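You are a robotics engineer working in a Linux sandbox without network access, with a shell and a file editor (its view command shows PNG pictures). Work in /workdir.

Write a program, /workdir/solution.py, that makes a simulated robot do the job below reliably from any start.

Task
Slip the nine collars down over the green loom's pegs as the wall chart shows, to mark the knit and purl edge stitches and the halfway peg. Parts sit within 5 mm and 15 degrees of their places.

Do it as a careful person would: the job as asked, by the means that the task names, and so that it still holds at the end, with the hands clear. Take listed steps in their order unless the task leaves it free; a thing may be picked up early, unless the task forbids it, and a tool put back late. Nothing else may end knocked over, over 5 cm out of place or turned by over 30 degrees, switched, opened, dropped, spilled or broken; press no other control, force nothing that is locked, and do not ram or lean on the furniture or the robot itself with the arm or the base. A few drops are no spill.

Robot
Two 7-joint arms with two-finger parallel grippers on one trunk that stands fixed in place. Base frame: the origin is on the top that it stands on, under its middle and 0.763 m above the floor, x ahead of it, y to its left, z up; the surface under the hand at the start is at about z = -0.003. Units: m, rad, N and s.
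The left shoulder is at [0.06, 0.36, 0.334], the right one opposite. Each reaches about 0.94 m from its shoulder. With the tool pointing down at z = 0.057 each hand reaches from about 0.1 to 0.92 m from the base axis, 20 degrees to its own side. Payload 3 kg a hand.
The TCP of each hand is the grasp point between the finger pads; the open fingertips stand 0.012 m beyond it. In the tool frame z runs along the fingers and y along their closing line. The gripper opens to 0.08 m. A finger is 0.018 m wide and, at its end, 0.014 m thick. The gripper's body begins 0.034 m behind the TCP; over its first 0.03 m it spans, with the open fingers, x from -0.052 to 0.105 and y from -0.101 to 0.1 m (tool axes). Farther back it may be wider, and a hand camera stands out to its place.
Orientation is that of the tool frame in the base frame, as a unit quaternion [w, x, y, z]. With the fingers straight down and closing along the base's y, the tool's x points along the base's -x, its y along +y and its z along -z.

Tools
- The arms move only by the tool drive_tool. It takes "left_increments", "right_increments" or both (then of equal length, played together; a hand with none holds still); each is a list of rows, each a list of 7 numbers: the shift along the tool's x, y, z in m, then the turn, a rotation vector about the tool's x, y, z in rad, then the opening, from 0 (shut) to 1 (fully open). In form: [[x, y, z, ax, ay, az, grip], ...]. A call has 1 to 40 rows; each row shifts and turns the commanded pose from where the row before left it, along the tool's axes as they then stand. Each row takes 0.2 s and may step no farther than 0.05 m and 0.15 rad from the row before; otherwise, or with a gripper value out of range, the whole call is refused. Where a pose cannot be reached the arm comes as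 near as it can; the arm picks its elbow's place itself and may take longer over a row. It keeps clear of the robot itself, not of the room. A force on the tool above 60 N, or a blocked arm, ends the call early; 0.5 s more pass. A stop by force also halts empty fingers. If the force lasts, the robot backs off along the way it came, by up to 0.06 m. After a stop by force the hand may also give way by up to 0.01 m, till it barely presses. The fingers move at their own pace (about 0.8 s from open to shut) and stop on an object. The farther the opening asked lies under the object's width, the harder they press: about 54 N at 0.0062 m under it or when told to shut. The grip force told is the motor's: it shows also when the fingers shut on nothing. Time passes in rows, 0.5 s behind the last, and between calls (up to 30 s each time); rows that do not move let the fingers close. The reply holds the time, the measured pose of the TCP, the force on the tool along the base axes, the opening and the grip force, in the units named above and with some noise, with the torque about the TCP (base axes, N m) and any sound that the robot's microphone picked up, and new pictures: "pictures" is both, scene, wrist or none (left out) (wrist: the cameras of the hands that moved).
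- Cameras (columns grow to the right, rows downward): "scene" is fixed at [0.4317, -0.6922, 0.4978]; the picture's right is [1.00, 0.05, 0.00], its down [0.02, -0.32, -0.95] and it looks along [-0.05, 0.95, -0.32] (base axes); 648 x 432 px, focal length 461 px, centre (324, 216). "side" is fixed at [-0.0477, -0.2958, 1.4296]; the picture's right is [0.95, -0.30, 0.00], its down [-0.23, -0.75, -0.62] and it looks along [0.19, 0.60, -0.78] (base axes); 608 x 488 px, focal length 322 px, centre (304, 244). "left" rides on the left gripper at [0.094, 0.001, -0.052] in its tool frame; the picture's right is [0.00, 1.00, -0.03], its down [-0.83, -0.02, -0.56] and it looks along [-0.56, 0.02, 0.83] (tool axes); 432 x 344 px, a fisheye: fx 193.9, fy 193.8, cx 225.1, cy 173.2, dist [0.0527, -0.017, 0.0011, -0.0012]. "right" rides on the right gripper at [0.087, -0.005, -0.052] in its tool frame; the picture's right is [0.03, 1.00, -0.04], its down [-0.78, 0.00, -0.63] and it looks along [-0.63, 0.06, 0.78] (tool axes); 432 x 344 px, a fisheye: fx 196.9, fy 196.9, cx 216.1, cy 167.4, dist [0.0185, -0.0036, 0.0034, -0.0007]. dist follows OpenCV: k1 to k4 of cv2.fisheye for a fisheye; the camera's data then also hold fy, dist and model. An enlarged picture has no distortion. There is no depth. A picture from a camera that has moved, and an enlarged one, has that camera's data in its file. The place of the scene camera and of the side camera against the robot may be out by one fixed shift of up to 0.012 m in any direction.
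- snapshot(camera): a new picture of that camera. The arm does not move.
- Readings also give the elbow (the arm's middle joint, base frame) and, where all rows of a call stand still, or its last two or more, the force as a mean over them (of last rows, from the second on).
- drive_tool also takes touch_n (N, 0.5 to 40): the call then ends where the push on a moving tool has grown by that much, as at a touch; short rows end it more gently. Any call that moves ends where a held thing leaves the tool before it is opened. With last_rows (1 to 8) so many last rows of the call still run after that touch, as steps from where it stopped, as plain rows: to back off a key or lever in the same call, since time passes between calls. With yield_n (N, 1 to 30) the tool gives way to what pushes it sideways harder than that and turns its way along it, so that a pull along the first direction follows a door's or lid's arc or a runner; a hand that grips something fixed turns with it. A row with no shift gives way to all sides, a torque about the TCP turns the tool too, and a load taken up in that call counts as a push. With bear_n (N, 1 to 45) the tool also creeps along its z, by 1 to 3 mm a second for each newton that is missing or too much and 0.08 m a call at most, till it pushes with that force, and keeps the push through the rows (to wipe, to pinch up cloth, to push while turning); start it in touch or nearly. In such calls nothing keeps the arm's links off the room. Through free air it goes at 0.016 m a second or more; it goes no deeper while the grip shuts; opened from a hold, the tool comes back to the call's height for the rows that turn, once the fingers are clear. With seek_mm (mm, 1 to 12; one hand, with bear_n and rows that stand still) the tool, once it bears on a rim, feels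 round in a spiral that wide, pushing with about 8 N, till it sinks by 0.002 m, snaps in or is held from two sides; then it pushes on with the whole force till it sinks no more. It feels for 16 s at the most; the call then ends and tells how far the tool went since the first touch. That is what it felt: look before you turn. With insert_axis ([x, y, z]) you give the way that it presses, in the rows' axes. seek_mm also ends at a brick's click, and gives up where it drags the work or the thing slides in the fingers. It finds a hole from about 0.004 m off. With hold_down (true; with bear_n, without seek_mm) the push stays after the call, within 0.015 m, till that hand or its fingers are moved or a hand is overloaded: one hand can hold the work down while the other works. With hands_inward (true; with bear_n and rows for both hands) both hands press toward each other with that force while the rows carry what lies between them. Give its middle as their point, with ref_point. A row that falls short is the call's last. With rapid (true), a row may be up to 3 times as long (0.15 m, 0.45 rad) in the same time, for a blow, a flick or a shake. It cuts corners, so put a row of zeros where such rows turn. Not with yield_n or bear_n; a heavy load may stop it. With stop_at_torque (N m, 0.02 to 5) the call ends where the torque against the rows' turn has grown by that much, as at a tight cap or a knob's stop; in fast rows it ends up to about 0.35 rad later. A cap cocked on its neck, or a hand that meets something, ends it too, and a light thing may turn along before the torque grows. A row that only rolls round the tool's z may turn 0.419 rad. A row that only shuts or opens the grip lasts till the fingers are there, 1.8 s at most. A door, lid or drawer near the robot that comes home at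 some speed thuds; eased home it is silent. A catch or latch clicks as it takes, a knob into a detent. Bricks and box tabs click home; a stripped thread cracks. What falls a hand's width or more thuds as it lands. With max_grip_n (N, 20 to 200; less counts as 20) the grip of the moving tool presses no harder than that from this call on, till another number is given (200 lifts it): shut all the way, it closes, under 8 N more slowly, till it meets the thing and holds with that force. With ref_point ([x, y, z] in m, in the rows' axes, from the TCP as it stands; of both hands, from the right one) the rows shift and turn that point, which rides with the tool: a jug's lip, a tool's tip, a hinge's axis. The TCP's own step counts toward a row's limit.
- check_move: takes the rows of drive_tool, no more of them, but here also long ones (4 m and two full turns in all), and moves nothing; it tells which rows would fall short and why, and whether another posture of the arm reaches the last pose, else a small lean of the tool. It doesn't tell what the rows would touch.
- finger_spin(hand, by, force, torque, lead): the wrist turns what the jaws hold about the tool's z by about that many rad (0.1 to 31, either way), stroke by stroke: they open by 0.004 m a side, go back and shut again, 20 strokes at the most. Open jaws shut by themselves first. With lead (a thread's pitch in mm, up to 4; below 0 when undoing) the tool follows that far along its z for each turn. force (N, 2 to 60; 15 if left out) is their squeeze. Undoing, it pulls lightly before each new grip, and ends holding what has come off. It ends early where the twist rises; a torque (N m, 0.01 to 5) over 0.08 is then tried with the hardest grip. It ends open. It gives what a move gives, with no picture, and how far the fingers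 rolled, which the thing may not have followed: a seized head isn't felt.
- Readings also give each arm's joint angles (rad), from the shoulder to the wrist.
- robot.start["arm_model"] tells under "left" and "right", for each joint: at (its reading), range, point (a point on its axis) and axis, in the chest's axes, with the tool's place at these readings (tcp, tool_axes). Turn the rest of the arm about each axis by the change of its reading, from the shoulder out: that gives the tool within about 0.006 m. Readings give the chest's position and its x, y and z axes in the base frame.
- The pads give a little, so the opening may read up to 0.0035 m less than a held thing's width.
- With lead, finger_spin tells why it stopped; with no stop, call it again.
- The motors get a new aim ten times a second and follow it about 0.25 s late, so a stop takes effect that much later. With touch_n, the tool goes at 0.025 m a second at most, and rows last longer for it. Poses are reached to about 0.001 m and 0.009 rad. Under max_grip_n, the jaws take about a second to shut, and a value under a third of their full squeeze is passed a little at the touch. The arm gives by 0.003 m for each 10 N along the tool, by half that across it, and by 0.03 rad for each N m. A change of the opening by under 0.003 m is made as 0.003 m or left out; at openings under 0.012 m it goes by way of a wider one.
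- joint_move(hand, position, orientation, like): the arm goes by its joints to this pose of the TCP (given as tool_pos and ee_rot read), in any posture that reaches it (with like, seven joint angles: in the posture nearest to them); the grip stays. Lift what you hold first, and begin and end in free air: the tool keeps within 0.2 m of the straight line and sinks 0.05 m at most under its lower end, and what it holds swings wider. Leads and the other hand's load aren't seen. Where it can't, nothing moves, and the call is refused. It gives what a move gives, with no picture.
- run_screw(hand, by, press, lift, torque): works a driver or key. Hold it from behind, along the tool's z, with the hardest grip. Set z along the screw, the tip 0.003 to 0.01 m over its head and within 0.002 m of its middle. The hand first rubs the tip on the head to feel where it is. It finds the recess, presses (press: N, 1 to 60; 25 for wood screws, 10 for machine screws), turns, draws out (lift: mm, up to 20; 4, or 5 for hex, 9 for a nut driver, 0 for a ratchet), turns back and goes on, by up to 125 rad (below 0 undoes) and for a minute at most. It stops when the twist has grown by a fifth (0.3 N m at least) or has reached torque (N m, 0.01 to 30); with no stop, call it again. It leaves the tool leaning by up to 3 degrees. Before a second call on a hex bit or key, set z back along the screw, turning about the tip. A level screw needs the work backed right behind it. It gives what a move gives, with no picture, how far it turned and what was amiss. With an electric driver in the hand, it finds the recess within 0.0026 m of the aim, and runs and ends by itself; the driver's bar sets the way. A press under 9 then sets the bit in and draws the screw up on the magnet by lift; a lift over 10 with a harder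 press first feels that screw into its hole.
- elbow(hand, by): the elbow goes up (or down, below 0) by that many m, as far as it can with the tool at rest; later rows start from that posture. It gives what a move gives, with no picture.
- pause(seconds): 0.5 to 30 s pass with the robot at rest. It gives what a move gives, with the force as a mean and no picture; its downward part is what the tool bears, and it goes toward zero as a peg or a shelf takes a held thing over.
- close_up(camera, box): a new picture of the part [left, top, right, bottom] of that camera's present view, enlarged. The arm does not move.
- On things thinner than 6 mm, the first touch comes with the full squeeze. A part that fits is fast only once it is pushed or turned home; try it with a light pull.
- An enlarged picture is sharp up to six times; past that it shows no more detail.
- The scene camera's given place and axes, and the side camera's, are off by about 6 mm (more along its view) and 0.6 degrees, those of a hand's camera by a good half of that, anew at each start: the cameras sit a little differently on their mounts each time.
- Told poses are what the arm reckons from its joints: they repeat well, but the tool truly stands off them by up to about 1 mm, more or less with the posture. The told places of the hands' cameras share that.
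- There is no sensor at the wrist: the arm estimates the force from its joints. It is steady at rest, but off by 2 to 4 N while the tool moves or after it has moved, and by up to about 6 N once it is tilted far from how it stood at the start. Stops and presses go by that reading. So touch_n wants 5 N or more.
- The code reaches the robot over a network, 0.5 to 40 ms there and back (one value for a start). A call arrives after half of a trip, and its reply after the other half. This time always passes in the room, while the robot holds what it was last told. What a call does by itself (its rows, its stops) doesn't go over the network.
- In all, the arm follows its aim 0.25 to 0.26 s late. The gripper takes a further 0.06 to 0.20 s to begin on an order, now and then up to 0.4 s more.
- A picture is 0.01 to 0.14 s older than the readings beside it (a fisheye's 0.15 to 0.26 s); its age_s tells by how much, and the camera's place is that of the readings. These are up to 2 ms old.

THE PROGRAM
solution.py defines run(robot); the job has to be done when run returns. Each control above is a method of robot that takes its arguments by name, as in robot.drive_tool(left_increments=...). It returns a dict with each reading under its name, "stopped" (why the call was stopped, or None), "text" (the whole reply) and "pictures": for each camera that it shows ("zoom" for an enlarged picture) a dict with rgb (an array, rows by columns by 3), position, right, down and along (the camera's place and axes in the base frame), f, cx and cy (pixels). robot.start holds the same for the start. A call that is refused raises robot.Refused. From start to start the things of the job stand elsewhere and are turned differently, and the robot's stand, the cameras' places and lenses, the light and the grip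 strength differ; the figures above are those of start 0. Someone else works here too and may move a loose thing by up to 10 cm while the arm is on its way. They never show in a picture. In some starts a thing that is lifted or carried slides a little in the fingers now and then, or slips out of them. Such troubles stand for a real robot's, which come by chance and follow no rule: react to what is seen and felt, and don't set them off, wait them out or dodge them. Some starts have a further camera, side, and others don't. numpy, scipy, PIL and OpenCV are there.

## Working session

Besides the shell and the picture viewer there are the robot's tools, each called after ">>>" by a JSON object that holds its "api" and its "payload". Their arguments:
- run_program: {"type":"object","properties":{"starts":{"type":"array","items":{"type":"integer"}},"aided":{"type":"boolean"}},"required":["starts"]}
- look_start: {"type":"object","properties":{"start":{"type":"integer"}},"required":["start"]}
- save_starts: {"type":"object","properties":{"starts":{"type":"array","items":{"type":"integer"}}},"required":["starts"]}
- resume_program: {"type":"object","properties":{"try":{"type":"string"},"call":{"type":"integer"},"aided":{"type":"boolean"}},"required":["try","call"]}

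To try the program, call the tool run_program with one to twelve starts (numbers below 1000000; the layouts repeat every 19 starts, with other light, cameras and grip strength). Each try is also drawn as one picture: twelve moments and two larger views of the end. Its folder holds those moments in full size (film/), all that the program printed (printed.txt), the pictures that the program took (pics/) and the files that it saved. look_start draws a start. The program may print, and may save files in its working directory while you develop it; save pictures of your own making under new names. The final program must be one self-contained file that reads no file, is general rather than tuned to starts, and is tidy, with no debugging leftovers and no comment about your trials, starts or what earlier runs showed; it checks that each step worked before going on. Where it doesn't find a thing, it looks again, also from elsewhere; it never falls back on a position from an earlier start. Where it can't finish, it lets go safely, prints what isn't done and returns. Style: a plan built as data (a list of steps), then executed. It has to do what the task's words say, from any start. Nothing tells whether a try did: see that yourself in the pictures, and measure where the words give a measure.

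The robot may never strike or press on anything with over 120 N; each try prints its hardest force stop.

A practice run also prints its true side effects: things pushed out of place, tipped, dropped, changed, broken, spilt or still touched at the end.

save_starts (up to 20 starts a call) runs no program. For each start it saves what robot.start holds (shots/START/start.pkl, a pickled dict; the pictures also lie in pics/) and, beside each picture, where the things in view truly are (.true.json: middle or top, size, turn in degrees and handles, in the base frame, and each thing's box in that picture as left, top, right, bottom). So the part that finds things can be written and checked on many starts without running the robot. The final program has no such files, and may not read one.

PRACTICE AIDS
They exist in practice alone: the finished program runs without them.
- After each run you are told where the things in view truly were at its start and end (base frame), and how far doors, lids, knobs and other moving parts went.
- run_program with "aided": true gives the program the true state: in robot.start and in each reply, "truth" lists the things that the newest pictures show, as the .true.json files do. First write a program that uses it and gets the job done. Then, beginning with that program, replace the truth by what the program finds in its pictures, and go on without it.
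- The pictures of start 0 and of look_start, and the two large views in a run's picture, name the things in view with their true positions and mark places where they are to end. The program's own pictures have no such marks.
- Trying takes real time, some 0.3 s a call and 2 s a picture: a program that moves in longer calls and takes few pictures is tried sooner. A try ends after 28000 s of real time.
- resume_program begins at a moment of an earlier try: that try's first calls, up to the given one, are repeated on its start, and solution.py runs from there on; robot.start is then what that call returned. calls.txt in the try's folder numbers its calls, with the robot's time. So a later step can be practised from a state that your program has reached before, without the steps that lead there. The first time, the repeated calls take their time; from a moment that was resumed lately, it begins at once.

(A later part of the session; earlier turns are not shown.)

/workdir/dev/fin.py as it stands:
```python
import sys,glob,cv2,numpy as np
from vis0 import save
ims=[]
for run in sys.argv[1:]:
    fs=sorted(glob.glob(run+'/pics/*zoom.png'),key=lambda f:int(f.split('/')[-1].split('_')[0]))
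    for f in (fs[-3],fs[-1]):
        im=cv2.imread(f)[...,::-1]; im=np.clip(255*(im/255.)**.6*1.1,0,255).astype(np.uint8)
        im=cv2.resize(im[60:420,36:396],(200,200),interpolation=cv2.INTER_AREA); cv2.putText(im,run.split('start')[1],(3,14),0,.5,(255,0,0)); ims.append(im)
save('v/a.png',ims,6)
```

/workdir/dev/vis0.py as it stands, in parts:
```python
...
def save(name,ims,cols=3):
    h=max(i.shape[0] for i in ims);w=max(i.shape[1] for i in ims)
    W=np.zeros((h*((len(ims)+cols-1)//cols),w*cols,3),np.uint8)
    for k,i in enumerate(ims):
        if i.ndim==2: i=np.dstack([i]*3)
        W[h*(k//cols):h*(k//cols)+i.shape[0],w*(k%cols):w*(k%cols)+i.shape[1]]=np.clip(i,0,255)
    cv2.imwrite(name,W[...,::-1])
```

>>> {"api": "run_program", "payload": {"starts": [110,111,112,113,114,115,116,117,118,119]}}

```text
start 110: the program ran to its end; ended at 403 s after 376 calls; force stops 0; side effects: none; picture: runs/048_start110/film.png
truly, at the start (base frame, m): serpentine knitting loom middle [0.41, 0.062, 0.016], turned -100.0 degrees; bead jar lid middle [0.71, -0.309, 0.087], turned -87.0 degrees; bead jar middle [0.71, -0.309, 0.045], turned -87.0 degrees; notions dish middle [0.693, -0.179, 0.014], turned -68.0 degrees; hook pot middle [0.721, -0.062, 0.049], turned -128.0 degrees; crochet hook middle [0.619, -0.152, 0.002], turned -125.0 degrees; pattern sheet middle [0.698, 0.18, -0.002], its own corners [[0.63, 0.289, -0.002], [0.618, 0.079, -0.001], [0.766, 0.071, -0.002], [0.777, 0.281, -0.002]], 100% lying open; lamp key middle [0.51, -0.228, 0.011], slid to -0.0 (shut 0.0, open 0.001); lamp remote middle [0.513, -0.224, 0.004], turned -133.0 degrees; spot key middle [0.495, -0.244, 0.011], slid to -0.0 (shut 0.0, open 0.001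); crochet hook middle [0.561, -0.076, 0.001], turned -100.0 degrees; pencil middle [0.694, 0.021, 0.002], turned 16.0 degrees; leftover yarn middle [0.566, -0.459, 0.017]; loom hook middle [0.349, 0.399, 0.003], turned 32.0 degrees
truly, at the end (base frame, m): serpentine knitting loom middle [0.41, 0.062, 0.016], turned -100.0 degrees; knit peg collar middle [0.339, -0.031, 0.013], turned -88.0 degrees; purl peg collar middle [0.372, -0.005, 0.013], turned 154.0 degrees; knit peg collar middle [0.345, 0.004, 0.013], turned -9.0 degrees; purl peg collar middle [0.366, 0.027, 0.013], turned 75.0 degrees; knit peg collar middle [0.375, 0.014, 0.013], turned -3.0 degrees; purl peg collar middle [0.341, -0.013, 0.015], turned -3.0 degrees; knit peg collar middle [0.369, -0.022, 0.013], turned 63.0 degrees; purl peg collar middle [0.337, -0.049, 0.013], turned -131.0 degrees; crochet hook middle [0.561, -0.076, 0.001], turned -100.0 degrees; collar stand middle [0.248, -0.047, 0.01], turned -103.0 degrees; pattern sheet middle [0.698, 0.18, -0.002], its own corners [[0.63, 0.289, -0.002], [0.618, 0.079, -0.001], [0.766, 0.071, -0.002], [0.777, 0.281, -0.002]], 100% lying open; pencil middle [0.694, 0.021, 0.002], turned 16.0 degrees; loom hook middle [0.349, 0.399, 0.003], turned 32.0 degrees; hook pot middle [0.721, -0.062, 0.049], turned -128.0 degrees; crochet hook middle [0.619, -0.152, 0.002], turned -125.0 degrees
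truly, parts that move: lamp key slides from 0 (shut) to 1 (open) mm: -0 at the start, -0 to -0 on the way, -0 at the end; spot key slides from 0 (shut) to 1 (open) mm: -0 at the start, -0 to -0 on the way, -0 at the end
All nine collars are down on their pegs.

start 111: the program ran to its end; ended at 399 s after 376 calls; force stops 0; side effects: none; picture: runs/048_start111/film.png
truly, at the start (base frame, m): serpentine knitting loom middle [0.416, 0.029, 0.012], turned -96.0 degrees; knit peg collar middle [0.276, -0.037, 0.011], turned -128.0 degrees; halfway peg collar middle [0.279, -0.113, 0.011], turned 142.0 degrees; bead jar lid middle [0.697, -0.313, 0.085], turned -96.0 degrees; bead jar middle [0.697, -0.313, 0.043], turned -96.0 degrees; spot key middle [0.515, -0.318, 0.009], slid to -0.0 (shut 0.0, open 0.001); pattern sheet middle [0.702, 0.152, -0.004], its own corners [[0.633, 0.26, -0.004], [0.624, 0.05, -0.004], [0.771, 0.043, -0.004], [0.781, 0.253, -0.004]], 100% lying open; lamp key middle [0.51, -0.296, 0.009], slid to -0.0 (shut 0.0, open 0.001); lamp remote middle [0.508, -0.292, 0.002], turned -78.0 degrees; pencil middle [0.688, -0.026, 0.0], turned 9.0 degrees; notions dish middle [0.717, -0.205, 0.012], turned -102.0 degrees; leftover yarn middle [0.645, -0.491, 0.015]; crochet hook middle [0.571, -0.159, -0.001], turned -85.0 degrees; hook pot middle [0.714, -0.094, 0.042], turned -119.0 degrees; crochet hook middle [0.634, -0.14, 0.0], turned -101.0 degrees; coil stitch marker middle [0.358, -0.045, 0.007], turned -96.0 degrees
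truly, at the end (base frame, m): serpentine knitting loom middle [0.414, 0.028, 0.012], turned -96.0 degrees; knit peg collar middle [0.386, -0.019, 0.01], turned 138.0 degrees; purl peg collar middle [0.384, -0.036, 0.01], turned 121.0 degrees; knit peg collar middle [0.358, -0.03, 0.01], turned -90.0 degrees; purl peg collar middle [0.377, -0.007, 0.01], turned 162.0 degrees; knit peg collar middle [0.382, -0.052, 0.01], turned 163.0 degrees; purl peg collar middle [0.356, -0.079, 0.01], turned -25.0 degrees; knit peg collar middle [0.355, -0.062, 0.01], turned -179.0 degrees; purl peg collar middle [0.357, -0.045, 0.012], turned 39.0 degrees; halfway peg collar middle [0.467, 0.069, 0.01], turned -72.0 degrees; pattern sheet middle [0.702, 0.152, -0.004], its own corners [[0.633, 0.26, -0.004], [0.624, 0.05, -0.004], [0.771, 0.043, -0.004], [0.781, 0.253, -0.004]], 100% lying open; collar stand middle [0.253, -0.079, 0.007], turned -89.0 degrees; loom hook middle [0.368, 0.384, 0.002], turned -15.0 degrees; pencil middle [0.688, -0.026, 0.0], turned 9.0 degrees; crochet hook middle [0.571, -0.159, -0.001], turned -85.0 degrees; crochet hook middle [0.634, -0.14, 0.0], turned -101.0 degrees
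truly, parts that move: spot key slides from 0 (shut) to 1 (open) mm: -0 at the start, -0 to -0 on the way, -0 at the end; lamp key slides from 0 (shut) to 1 (open) mm: -0 at the start, -0 to -0 on the way, -0 at the end
All nine collars are down on their pegs.

start 112: the program ran to its end; ended at 410 s after 372 calls; force stops 0; side effects: none; picture: runs/048_start112/film.png
truly, at the start (base frame, m): serpentine knitting loom middle [0.345, 0.077, 0.01], turned -82.0 degrees; knit peg collar middle [0.248, -0.099, 0.009], turned -108.0 degrees; purl peg collar middle [0.186, -0.062, -0.004], turned -89.0 degrees; knit peg collar middle [0.189, -0.022, -0.004], turned 84.0 degrees; purl peg collar middle [0.246, 0.041, 0.009], turned -142.0 degrees; knit peg collar middle [0.234, -0.045, 0.009], turned -68.0 degrees; purl peg collar middle [0.178, 0.01, -0.004], turned -82.0 degrees; knit peg collar middle [0.261, -0.064, 0.009], turned 151.0 degrees; purl peg collar middle [0.218, 0.017, 0.009], turned 125.0 degrees; halfway peg collar middle [0.233, -0.076, 0.009], turned -120.0 degrees; pattern sheet middle [0.609, 0.288, -0.008], its own corners [[0.515, 0.375, -0.008], [0.56, 0.17, -0.008], [0.704, 0.202, -0.008], [0.659, 0.407, -0.008]], 100% lying open; pencil middle [0.634, 0.169, -0.004], turned 8.0 degrees; bead jar lid middle [0.718, -0.166, 0.081], turned -99.0 degrees; lamp remote middle [0.501, -0.24, -0.002], turned -124.0 degrees; crochet hook middle [0.583, -0.004, -0.005], turned -77.0 degrees; bead jar middle [0.718, -0.166, 0.038], turned -99.0 degrees
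truly, at the end (base frame, m): serpentine knitting loom middle [0.345, 0.078, 0.01], turned -81.0 degrees; knit peg collar middle [0.327, 0.017, 0.007], turned -58.0 degrees; purl peg collar middle [0.311, -0.057, 0.007], turned -56.0 degrees; knit peg collar middle [0.331, -0.02, 0.007], turned 171.0 degrees; purl peg collar middle [0.301, -0.02, 0.009], turned -130.0 degrees; knit peg collar middle [0.306, -0.039, 0.007], turned 17.0 degrees; purl peg collar middle [0.313, 0.028, 0.007], turned -102.0 degrees; knit peg collar middle [0.3, -0.001, 0.007], turned 162.0 degrees; purl peg collar middle [0.33, -0.002, 0.007], turned 106.0 degrees; halfway peg collar middle [0.393, 0.138, 0.007], turned -125.0 degrees; crochet hook middle [0.583, -0.004, -0.005], turned -77.0 degrees; pencil middle [0.634, 0.169, -0.004], turned 8.0 degrees; crochet hook middle [0.623, 0.004, -0.004], turned -67.0 degrees; hook pot middle [0.69, 0.057, 0.037], turned -98.0 degrees; pattern sheet middle [0.609, 0.288, -0.008], its own corners [[0.515, 0.375, -0.008], [0.56, 0.17, -0.008], [0.704, 0.202, -0.008], [0.659, 0.407, -0.008]], 100% lying open; collar stand middle [0.239, -0.038, 0.003], turned -74.0 degrees
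All nine collars are down on their pegs.

start 113: the program ran to its end; ended at 415 s after 370 calls; force stops 0; side effects: none; picture: runs/048_start113/film.png
truly, at the start (base frame, m): serpentine knitting loom middle [0.351, 0.087, 0.015], turned -82.0 degrees; lamp key middle [0.468, -0.222, 0.012], slid to -0.0 (shut 0.0, open 0.001); spot key middle [0.454, -0.239, 0.012], slid to -0.0 (shut 0.0, open 0.001); lamp remote middle [0.471, -0.218, 0.005], turned -129.0 degrees; bead jar lid middle [0.733, -0.172, 0.088], turned -112.0 degrees; pencil middle [0.6, 0.148, 0.003], turned 19.0 degrees; hook pot middle [0.688, 0.095, 0.048], turned -55.0 degrees; pattern sheet middle [0.597, 0.294, -0.001], its own corners [[0.502, 0.38, -0.001], [0.548, 0.175, -0.001], [0.693, 0.208, -0.001], [0.647, 0.413, -0.001]], 100% lying open; leftover yarn middle [0.669, -0.349, 0.019]; bead jar middle [0.733, -0.172, 0.046], turned -112.0 degrees; crochet hook middle [0.579, 0.008, 0.002], turned -85.0 degrees; ring stitch marker middle [0.338, -0.248, 0.0], turned -46.0 degrees; knitted swatch middle [0.355, -0.383, 0.004], its own corners [[0.238, -0.305, 0.004], [0.269, -0.489, 0.005], [0.464, -0.457, 0.004], [0.433, -0.273, 0.004]], 100% lying open; crochet hook middle [0.635, -0.048, 0.003], turned -72.0 degrees; winder spindle middle [0.732, -0.49, 0.079], turned to 0.0 degrees (shut 0.0, open 360.0); ring stitch marker middle [0.287, -0.256, 0.0], turned -23.0 degrees
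truly, at the end (base frame, m): serpentine knitting loom middle [0.35, 0.088, 0.015], turned -82.0 degrees; knit peg collar middle [0.312, -0.016, 0.013], turned 15.0 degrees; purl peg collar middle [0.335, 0.017, 0.013], turned -108.0 degrees; knit peg collar middle [0.337, 0.001, 0.013], turned 47.0 degrees; purl peg collar middle [0.31, 0.002, 0.015], turned 89.0 degrees; knit peg collar middle [0.333, 0.034, 0.013], turned -48.0 degrees; purl peg collar middle [0.321, 0.044, 0.013], turned 17.0 degrees; knit peg collar middle [0.309, 0.018, 0.013], turned 142.0 degrees; purl peg collar middle [0.317, -0.032, 0.013], turned -168.0 degrees; halfway peg collar middle [0.393, 0.14, 0.013], turned 177.0 degrees; pencil middle [0.6, 0.148, 0.003], turned 19.0 degrees; crochet hook middle [0.579, 0.008, 0.002], turned -85.0 degrees; hook pot middle [0.688, 0.095, 0.048], turned -55.0 degrees; pattern sheet middle [0.597, 0.294, -0.001], its own corners [[0.502, 0.38, -0.001], [0.548, 0.175, -0.001], [0.693, 0.208, -0.001], [0.647, 0.413, -0.001]], 100% lying open; crochet hook middle [0.635, -0.048, 0.003], turned -72.0 degrees; collar stand middle [0.221, -0.049, 0.01], turned -85.0 degrees
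truly, parts that move: lamp key slides from 0 (shut) to 1 (open) mm: -0 at the start, -0 to -0 on the way, -0 at the end; spot key slides from 0 (shut) to 1 (open) mm: -0 at the start, -0 to -0 on the way, -0 at the end; winder spindle turns from 0 (shut) to 360 (open) degrees: 0 at the start, 0 to 0 on the way, 0 at the end
All nine collars are down on their pegs.

start 114: the program ran to its end; ended at 529 s after 447 calls; force stops 0; side effects: none; picture: runs/048_start114/film.png
truly, at the start (base frame, m): serpentine knitting loom middle [0.339, 0.183, 0.013], turned -81.0 degrees; purl peg collar middle [0.229, 0.002, 0.012], turned -58.0 degrees; bead jar lid middle [0.702, -0.048, 0.086], turned -54.0 degrees; crochet hook middle [0.563, 0.048, -0.001], turned -92.0 degrees; pattern sheet middle [0.583, 0.387, -0.003], its own corners [[0.488, 0.473, -0.003], [0.535, 0.268, -0.003], [0.679, 0.301, -0.003], [0.632, 0.505, -0.003]], 100% lying open; crochet hook middle [0.617, 0.095, 0.001], turned -86.0 degrees; bead jar middle [0.702, -0.048, 0.043], turned -54.0 degrees; notions dish middle [0.706, 0.051, 0.013], turned -81.0 degrees; hook pot middle [0.688, 0.174, 0.041], turned -93.0 degrees; lamp remote middle [0.502, -0.137, 0.003], turned -83.0 degrees; pencil middle [0.636, 0.236, 0.001], turned 12.0 degrees; coil stitch marker middle [0.301, 0.095, 0.008], turned -81.0 degrees; ring stitch marker middle [0.313, -0.171, -0.002], turned -19.0 degrees; leftover yarn middle [0.674, -0.269, 0.016]; collar stand middle [0.21, 0.029, 0.007], turned -79.0 degrees; loom hook middle [0.197, 0.507, 0.002], turned -2.0 degrees
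truly, at the end (base frame, m): serpentine knitting loom middle [0.341, 0.182, 0.013], turned -80.0 degrees; knit peg collar middle [0.302, 0.11, 0.011], turned -170.0 degrees; purl peg collar middle [0.312, 0.061, 0.011], turned 44.0 degrees; knit peg collar middle [0.332, 0.094, 0.011], turned -17.0 degrees; purl peg collar middle [0.305, 0.094, 0.013], turned 146.0 degrees; knit peg collar middle [0.308, 0.077, 0.011], turned 97.0 degrees; purl peg collar middle [0.313, 0.137, 0.011], turned 9.0 degrees; knit peg collar middle [0.326, 0.128, 0.011], turned -8.0 degrees; purl peg collar middle [0.329, 0.111, 0.011], turned -169.0 degrees; halfway peg collar middle [0.383, 0.237, 0.011], turned 126.0 degrees; coil stitch marker middle [0.304, 0.094, 0.008], turned -80.0 degrees; crochet hook middle [0.563, 0.048, -0.001], turned -92.0 degrees; crochet hook middle [0.617, 0.095, 0.001], turned -86.0 degrees; pencil middle [0.636, 0.236, 0.001], turned 12.0 degrees; hook pot middle [0.688, 0.174, 0.041], turned -93.0 degrees; collar stand middle [0.209, 0.029, 0.007], turned -79.0 degrees
truly, parts that move: lamp key slides from 0 (shut) to 1 (open) mm: -0 at the start, -0 to -0 on the way, -0 at the end; spot key slides from 0 (shut) to 1 (open) mm: -0 at the start, -0 to -0 on the way, -0 at the end; count key slides from 0 (shut) to 1 (open) mm: -0 at the start, -0 to -0 on the way, -0 at the end
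Setback (purl collar on peg 135): the collar has moved between the fingers
All nine collars are down on their pegs.

start 115: the program ran to its end; ended at 395 s after 367 calls; force stops 0; side effects: none; picture: runs/048_start115/film.png
truly, at the start (base frame, m): serpentine knitting loom middle [0.416, 0.113, 0.012], turned -93.0 degrees; purl peg collar middle [0.247, -0.02, 0.011], turned 148.0 degrees; knit peg collar middle [0.255, 0.007, 0.011], turned 19.0 degrees; purl peg collar middle [0.285, -0.005, 0.011], turned 156.0 degrees; knit peg collar middle [0.225, 0.066, -0.001], turned -135.0 degrees; purl peg collar middle [0.278, -0.04, 0.011], turned -92.0 degrees; knit peg collar middle [0.269, -0.061, 0.011], turned -24.0 degrees; halfway peg collar middle [0.269, 0.054, 0.011], turned -154.0 degrees; bead jar lid middle [0.735, -0.178, 0.084], turned -100.0 degrees; spot key middle [0.546, -0.231, 0.008], slid to -0.0 (shut 0.0, open 0.001); lamp remote middle [0.56, -0.208, 0.001], turned -122.0 degrees; pattern sheet middle [0.672, 0.271, -0.005], its own corners [[0.589, 0.369, -0.005], [0.608, 0.16, -0.005], [0.755, 0.173, -0.005], [0.737, 0.382, -0.005]], 100% lying open; bead jar middle [0.735, -0.178, 0.042], turned -100.0 degrees; crochet hook middle [0.584, 0.027, -0.002], turned -88.0 degrees; crochet hook middle [0.638, 0.034, -0.001], turned -71.0 degrees; pencil middle [0.703, 0.117, -0.001], turned -17.0 degrees
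truly, at the end (base frame, m): serpentine knitting loom middle [0.416, 0.114, 0.012], turned -93.0 degrees; knit peg collar middle [0.36, 0.051, 0.01], turned 44.0 degrees; purl peg collar middle [0.359, -0.002, 0.01], turned 147.0 degrees; knit peg collar middle [0.385, 0.028, 0.01], turned -36.0 degrees; purl peg collar middle [0.377, 0.075, 0.01], turned 141.0 degrees; knit peg collar middle [0.359, 0.016, 0.01], turned -141.0 degrees; purl peg collar middle [0.387, 0.045, 0.01], turned -51.0 degrees; knit peg collar middle [0.388, 0.063, 0.01], turned -97.0 degrees; purl peg collar middle [0.358, 0.033, 0.012], turned -171.0 degrees; crochet hook middle [0.584, 0.027, -0.002], turned -88.0 degrees; crochet hook middle [0.638, 0.034, -0.001], turned -71.0 degrees; collar stand middle [0.263, -0.018, 0.006], turned -83.0 degrees; pencil middle [0.703, 0.117, -0.001], turned -17.0 degrees; pattern sheet middle [0.672, 0.271, -0.005], its own corners [[0.589, 0.369, -0.005], [0.608, 0.16, -0.005], [0.755, 0.173, -0.005], [0.737, 0.382, -0.005]], 100% lying open; hook pot middle [0.736, 0.038, 0.04], turned -96.0 degrees; lamp remote middle [0.56, -0.208, 0.001], turned -122.0 degrees
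truly, parts that move: spot key slides from 0 (shut) to 1 (open) mm: -0 at the start, -0 to -0 on the way, -0 at the end
All nine collars are down on their pegs.

start 116: the program ran to its end; ended at 426 s after 404 calls; force stops 0; side effects: none; picture: runs/048_start116/film.png
truly, at the start (base frame, m): serpentine knitting loom middle [0.354, 0.109, 0.015], turned -84.0 degrees; knit peg collar middle [0.204, 0.004, 0.014], turned 2.0 degrees; purl peg collar middle [0.208, 0.046, 0.014], turned 47.0 degrees; knit peg collar middle [0.25, -0.011, 0.014], turned 67.0 degrees; purl peg collar middle [0.224, -0.115, 0.014], turned 119.0 degrees; knit peg collar middle [0.232, -0.089, 0.014], turned -10.0 degrees; knit peg collar middle [0.254, -0.069, 0.014], turned -102.0 degrees; purl peg collar middle [0.223, -0.052, 0.014], turned -163.0 degrees; halfway peg collar middle [0.254, -0.044, 0.014], turned 111.0 degrees; bead jar lid middle [0.77, -0.143, 0.086], turned -54.0 degrees; lamp key middle [0.516, -0.183, 0.01], slid to -0.0 (shut 0.0, open 0.001); spot key middle [0.511, -0.204, 0.01], slid to -0.0 (shut 0.0, open 0.001); lamp remote middle [0.516, -0.178, 0.003], turned -103.0 degrees; pattern sheet middle [0.627, 0.309, -0.003], its own corners [[0.535, 0.4, -0.003], [0.572, 0.193, -0.003], [0.718, 0.219, -0.003], [0.681, 0.426, -0.003]], 100% lying open; bead jar middle [0.77, -0.143, 0.044], turned -54.0 degrees; leftover yarn middle [0.657, -0.312, 0.016]
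truly, at the end (base frame, m): serpentine knitting loom middle [0.355, 0.109, 0.015], turned -84.0 degrees; knit peg collar middle [0.312, -0.002, 0.013], turned -17.0 degrees; purl peg collar middle [0.315, -0.02, 0.013], turned 27.0 degrees; knit peg collar middle [0.307, 0.035, 0.013], turned 70.0 degrees; purl peg collar middle [0.308, 0.016, 0.015], turned 141.0 degrees; knit peg collar middle [0.337, 0.015, 0.013], turned 25.0 degrees; purl peg collar middle [0.336, 0.033, 0.012], turned 144.0 degrees; knit peg collar middle [0.334, 0.052, 0.012], turned -88.0 degrees; purl peg collar middle [0.321, 0.063, 0.012], turned -126.0 degrees; crochet hook middle [0.589, 0.018, 0.0], turned -79.0 degrees; crochet hook middle [0.625, 0.009, 0.001], turned -88.0 degrees; pencil middle [0.652, 0.144, 0.001], turned 15.0 degrees; hook pot middle [0.696, 0.08, 0.041], turned -86.0 degrees; collar stand middle [0.235, -0.03, 0.009], turned -83.0 degrees; pattern sheet middle [0.627, 0.309, -0.003], its own corners [[0.535, 0.4, -0.003], [0.572, 0.193, -0.003], [0.718, 0.219, -0.003], [0.681, 0.426, -0.003]], 100% lying open; lamp remote middle [0.516, -0.178, 0.003], turned -103.0 degrees
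truly, parts that move: lamp key slides from 0 (shut) to 1 (open) mm: -0 at the start, -0 to -0 on the way, -0 at the end; spot key slides from 0 (shut) to 1 (open) mm: -0 at the start, -0 to -0 on the way, -0 at the end
All nine collars are down on their pegs.

start 117: the program ran to its end; ended at 408 s after 374 calls; force stops 0; side effects: none; picture: runs/048_start117/film.png
truly, at the start (base frame, m): serpentine knitting loom middle [0.376, 0.052, 0.014], turned -87.0 degrees; bead jar lid middle [0.716, -0.247, 0.086], turned -111.0 degrees; spot key middle [0.482, -0.253, 0.01], slid to -0.0 (shut 0.0, open 0.001); lamp key middle [0.499, -0.239, 0.01], slid to -0.0 (shut 0.0, open 0.001); lamp remote middle [0.502, -0.235, 0.003], turned -141.0 degrees; leftover yarn middle [0.645, -0.415, 0.016]; pattern sheet middle [0.644, 0.221, -0.003], its own corners [[0.559, 0.317, -0.003], [0.582, 0.108, -0.003], [0.729, 0.124, -0.003], [0.706, 0.333, -0.003]], 100% lying open; bead jar middle [0.716, -0.247, 0.044], turned -111.0 degrees; pencil middle [0.642, 0.059, 0.001], turned -6.0 degrees; winder spindle middle [0.689, -0.573, 0.077], turned to 0.0 degrees (shut 0.0, open 360.0); hook pot middle [0.697, -0.017, 0.043], turned -90.0 degrees; knitted swatch middle [0.327, -0.424, 0.002], its own corners [[0.22, -0.334, 0.002], [0.229, -0.52, 0.003], [0.426, -0.511, 0.002], [0.417, -0.325, 0.002]], 100% lying open; crochet hook middle [0.637, -0.116, 0.001], turned -83.0 degrees; ring stitch marker middle [0.305, -0.301, -0.002], turned 10.0 degrees; crochet hook middle [0.574, -0.049, 0.0], turned -107.0 degrees; yarn cake middle [0.546, -0.614, 0.024], turned 147.0 degrees
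truly, at the end (base frame, m): serpentine knitting loom middle [0.377, 0.05, 0.014], turned -87.0 degrees; knit peg collar middle [0.355, -0.002, 0.011], turned 65.0 degrees; purl peg collar middle [0.329, -0.032, 0.013], turned -59.0 degrees; knit peg collar middle [0.331, -0.05, 0.011], turned -107.0 degrees; purl peg collar middle [0.343, 0.009, 0.011], turned 174.0 degrees; knit peg collar middle [0.357, -0.036, 0.011], turned -95.0 degrees; purl peg collar middle [0.356, -0.018, 0.011], turned -38.0 degrees; knit peg collar middle [0.329, -0.016, 0.011], turned -81.0 degrees; purl peg collar middle [0.334, -0.067, 0.011], turned 55.0 degrees; pencil middle [0.642, 0.059, 0.001], turned -6.0 degrees; crochet hook middle [0.574, -0.049, 0.0], turned -107.0 degrees; pattern sheet middle [0.644, 0.221, -0.003], its own corners [[0.559, 0.317, -0.003], [0.582, 0.108, -0.003], [0.729, 0.124, -0.003], [0.706, 0.333, -0.003]], 100% lying open; hook pot middle [0.697, -0.017, 0.043], turned -90.0 degrees; collar stand middle [0.233, -0.075, 0.008], turned -92.0 degrees; crochet hook middle [0.637, -0.116, 0.001], turned -83.0 degrees; loom hook middle [0.275, 0.395, 0.002], turned 18.0 degrees
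truly, parts that move: spot key slides from 0 (shut) to 1 (open) mm: -0 at the start, -0 to -0 on the way, -0 at the end; lamp key slides from 0 (shut) to 1 (open) mm: -0 at the start, -0 to -0 on the way, -0 at the end; winder spindle turns from 0 (shut) to 360 (open) degrees: 0 at the start, 0 to 0 on the way, 0 at the end; yarn scale tare button slides from 0 (shut) to 2 (open) mm: -0 at the start, -0 to -0 on the way, -0 at the end
All nine collars are down on their pegs.

start 118: the program ran to its end; ended at 492 s after 422 calls; force stops 0; side effects: none; picture: runs/048_start118/film.png
truly, at the start (base frame, m): serpentine knitting loom middle [0.313, 0.097, 0.013], turned -88.0 degrees; purl peg collar middle [0.169, 0.003, 0.011], turned 9.0 degrees; knit peg collar middle [0.204, -0.01, 0.011], turned 161.0 degrees; purl peg collar middle [0.198, 0.038, 0.011], turned -100.0 degrees; purl peg collar middle [0.172, -0.03, 0.011], turned 112.0 degrees; knit peg collar middle [0.22, -0.054, 0.011], turned -34.0 degrees; purl peg collar middle [0.164, -0.063, 0.011], turned 5.0 degrees; halfway peg collar middle [0.211, -0.087, 0.011], turned 136.0 degrees; pattern sheet middle [0.599, 0.279, -0.005], its own corners [[0.514, 0.375, -0.005], [0.537, 0.166, -0.005], [0.684, 0.182, -0.005], [0.661, 0.391, -0.005]], 100% lying open; bead jar lid middle [0.673, -0.17, 0.084], turned -92.0 degrees; lamp remote middle [0.514, -0.204, 0.001], turned -137.0 degrees; pencil middle [0.622, 0.132, -0.001], turned -1.0 degrees; bead jar middle [0.673, -0.17, 0.041], turned -92.0 degrees; crochet hook middle [0.596, -0.053, -0.001], turned -78.0 degrees; crochet hook middle [0.541, -0.01, -0.002], turned -83.0 degrees; leftover yarn middle [0.576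, -0.348, 0.013]
truly, at the end (base frame, m): serpentine knitting loom middle [0.313, 0.096, 0.013], turned -88.0 degrees; knit peg collar middle [0.288, 0.039, 0.01], turned 24.0 degrees; purl peg collar middle [0.26, 0.006, 0.012], turned 12.0 degrees; knit peg collar middle [0.26, 0.023, 0.01], turned -137.0 degrees; purl peg collar middle [0.265, -0.031, 0.01], turned -114.0 degrees; knit peg collar middle [0.289, 0.002, 0.01], turned 48.0 degrees; purl peg collar middle [0.289, 0.02, 0.01], turned -178.0 degrees; knit peg collar middle [0.263, -0.014, 0.01], turned -38.0 degrees; purl peg collar middle [0.277, 0.051, 0.01], turned 0.0 degrees; crochet hook middle [0.541, -0.01, -0.002], turned -83.0 degrees; pencil middle [0.622, 0.132, -0.001], turned -1.0 degrees; coil stitch marker middle [0.261, 0.005, 0.007], turned -87.0 degrees; hook pot middle [0.678, 0.042, 0.042], turned -88.0 degrees; crochet hook middle [0.596, -0.053, -0.001], turned -78.0 degrees; pattern sheet middle [0.599, 0.279, -0.005], its own corners [[0.514, 0.375, -0.005], [0.537, 0.166, -0.005], [0.684, 0.182, -0.005], [0.661, 0.391, -0.005]], 100% lying open; collar stand middle [0.189, -0.029, 0.006], turned -84.0 degrees
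truly, parts that move: lamp key slides from 0 (shut) to 1 (open) mm: -0 at the start, -0 to -0 on the way, -0 at the end; spot key slides from 0 (shut) to 1 (open) mm: -0 at the start, -0 to -0 on the way, -0 at the end; count key slides from 0 (shut) to 1 (open) mm: -0 at the start, -0 to -0 on the way, -0 at the end; yarn scale tare button slides from 0 (shut) to 2 (open) mm: -0 at the start, -0 to -0 on the way, -0 at the end
All nine collars are down on their pegs.

start 119: the program ran to its end; ended at 404 s after 375 calls; force stops 0; side effects: none; picture: runs/048_start119/film.png
truly, at the start (base frame, m): serpentine knitting loom middle [0.35, 0.056, 0.016], turned -89.0 degrees; leftover yarn middle [0.626, -0.4, 0.018]; bead jar lid middle [0.673, -0.23, 0.089], turned -133.0 degrees; pattern sheet middle [0.63, 0.23, 0.0], its own corners [[0.547, 0.328, 0.0], [0.566, 0.119, 0.0], [0.714, 0.133, 0.0], [0.694, 0.342, 0.0]], 100% lying open; pencil middle [0.633, 0.071, 0.004], turned -2.0 degrees; winder spindle middle [0.665, -0.564, 0.08], turned to 0.0 degrees (shut 0.0, open 360.0); spot key middle [0.499, -0.231, 0.012], slid to -0.0 (shut 0.0, open 0.001); hook pot middle [0.715, -0.009, 0.046], turned -90.0 degrees; bead jar middle [0.673, -0.23, 0.046], turned -133.0 degrees; lamp key middle [0.518, -0.22, 0.012], slid to -0.0 (shut 0.0, open 0.001); lamp remote middle [0.522, -0.216, 0.006], turned -148.0 degrees; yarn cake middle [0.521, -0.603, 0.028], turned 146.0 degrees; knitted swatch middle [0.305, -0.411, 0.004], its own corners [[0.199, -0.319, 0.004], [0.206, -0.505, 0.005], [0.403, -0.498, 0.004], [0.396, -0.312, 0.004]], 100% lying open; crochet hook middle [0.604, -0.069, 0.004], turned -93.0 degrees; crochet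 hook middle [0.557, -0.053, 0.003], turned -87.0 degrees; notions dish middle [0.682, -0.126, 0.015], turned -82.0 degrees
truly, at the end (base frame, m): serpentine knitting loom middle [0.349, 0.055, 0.016], turned -89.0 degrees; knit peg collar middle [0.326, 0.004, 0.014], turned 143.0 degrees; purl peg collar middle [0.299, -0.026, 0.016], turned -38.0 degrees; knit peg collar middle [0.3, -0.044, 0.014], turned -25.0 degrees; purl peg collar middle [0.315, 0.015, 0.014], turned 49.0 degrees; knit peg collar middle [0.3, -0.01, 0.014], turned -41.0 degrees; purl peg collar middle [0.303, -0.06, 0.014], turned 53.0 degrees; knit peg collar middle [0.327, -0.03, 0.014], turned 6.0 degrees; purl peg collar middle [0.326, -0.014, 0.014], turned -158.0 degrees; halfway peg collar middle [0.399, 0.103, 0.014], turned 114.0 degrees; pencil middle [0.633, 0.071, 0.004], turned -2.0 degrees; crochet hook middle [0.557, -0.053, 0.003], turned -87.0 degrees; pattern sheet middle [0.63, 0.23, 0.0], its own corners [[0.547, 0.328, 0.0], [0.566, 0.119, 0.0], [0.714, 0.133, 0.0], [0.694, 0.342, 0.0]], 100% lying open; crochet hook middle [0.604, -0.069, 0.004], turned -93.0 degrees; hook pot middle [0.715, -0.009, 0.046], turned -90.0 degrees; collar stand middle [0.233, -0.075, 0.01], turned -76.0 degrees
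truly, parts that move: winder spindle turns from 0 (shut) to 360 (open) degrees: 0 at the start, 0 to 0 on the way, 0 at the end; spot key slides from 0 (shut) to 1 (open) mm: -0 at the start, -0 to -0 on the way, -0 at the end; lamp key slides from 0 (shut) to 1 (open) mm: -0 at the start, -0 to -0 on the way, -0 at the end; yarn scale tare button slides from 0 (shut) to 2 (open) mm: -0 at the start, -0 to -0 on the way, -0 at the end
All nine collars are down on their pegs.
```

```bash
cd /workdir; python3 dev/fin.py runs/048*; ls v | head -40; ls runs | cut -d_ -f1 | uniq -c | head -12 | tr '\n' ' '; ls shots | tr '\n' ' '; ls runs/048_start110/film; ls dev
```

```text
a.png
b.png
c.png
sc0.png
sc1.png
      1 002       1 003       1 004       1 005       1 006       2 007      10 008       1 009       1 010       1 011       1 012       1 013 0 1 10 11 12 13 14 15 16 17 18 19 2 3 4 5 6 7 8 9 00_0s.png
01_22s.png
02_46s.png
03_65s.png
04_87s.png
05_109s.png
06_141s.png
07_178s.png
08_226s.png
09_264s.png
10_327s.png
11_403s.png
D.pkl
LO.pkl
M.npy
P.npy
R.pkl
T.pkl
base0.py
brief.py
c1.py
c2.py
c3.py
c4.py
c5.py
c6.py
c7.py
c8.py
c9.py
cl.py
drop.py
e1.py
e2.py
e3.py
e4.py
ed.py
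fin.py
h2.py
he.npy
hv.py
lib.py
m1.py
m2.py
m3.py
m4.py
m5.py
mont.py
ph.py
ph2.py
phys1.py
phys2.py
phys3.py
pk.npy
pp.py
rel.py
res.py
s1.py
s2.py
s3.py
s4.py
s5.py
s6.py
s7.py
s8.py
sh.py
show.py
slot.py
t1.py
t2.py
t3.py
t4.py
t5.py
t6.py
v1.py
vis0.py
wrap.py
x.npy
```

View /workdir/v/a.png

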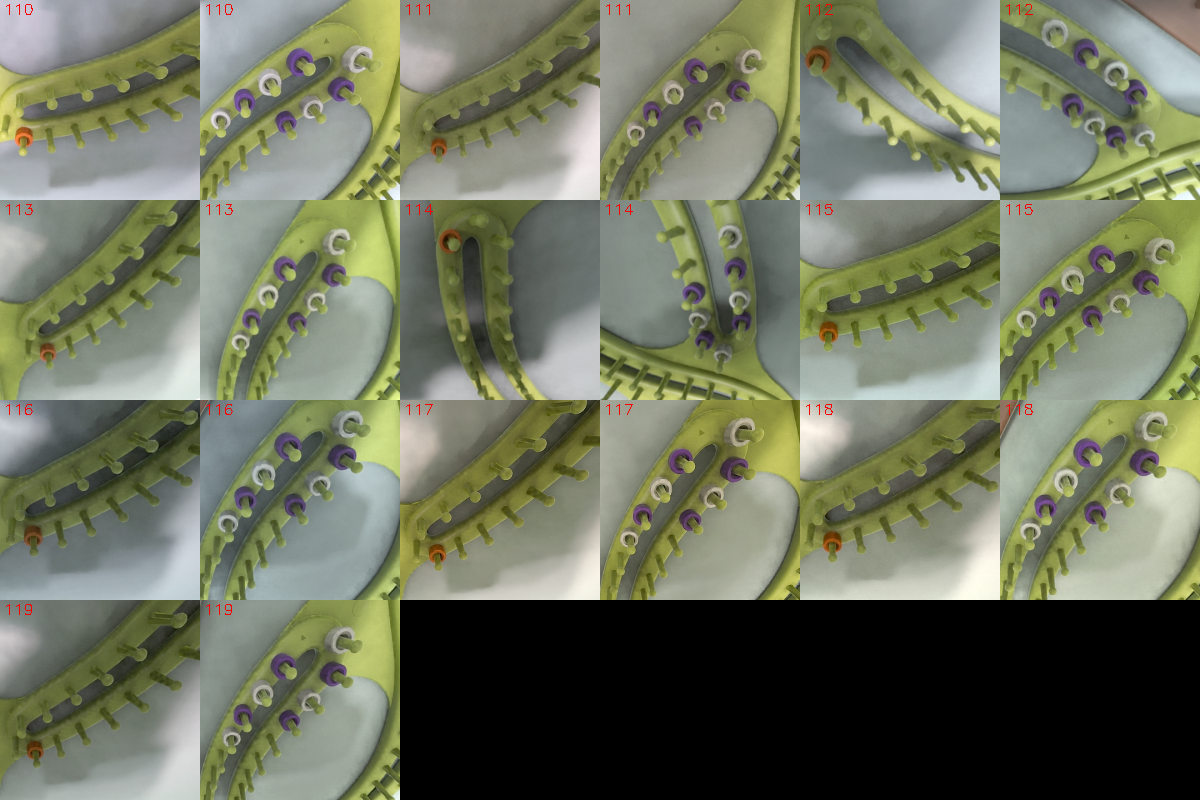

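```bash
cd /workdir; md5sum solution.py; python3 - <<'EOF'
import glob,cv2,numpy as np,sys
sys.path.insert(0,'dev')
from vis0 import save
ims=[]
for r in sorted(glob.glob('runs/048*')):
    im=cv2.imread(sorted(glob.glob(r+'/film/*'))[-1])[...,::-1]; h,w=im.shape[:2]
    c=im[int(h*.3):int(h*.9),int(w*.6):]; c=np.clip(255*(c/255.)**.7*1.1,0,255).astype(np.uint8)
    c=cv2.resize(c,(380,380),interpolation=cv2.INTER_CUBIC); cv2.putText(c,r[-3:],(3,14),0,.5,(255,0,0)); ims.append(c)
print(h,w); save('v/a.png',ims,4)
EOF
```

```text
5a3121a6aab804ba2e02a42896bd2d0b  solution.py
400 640
```

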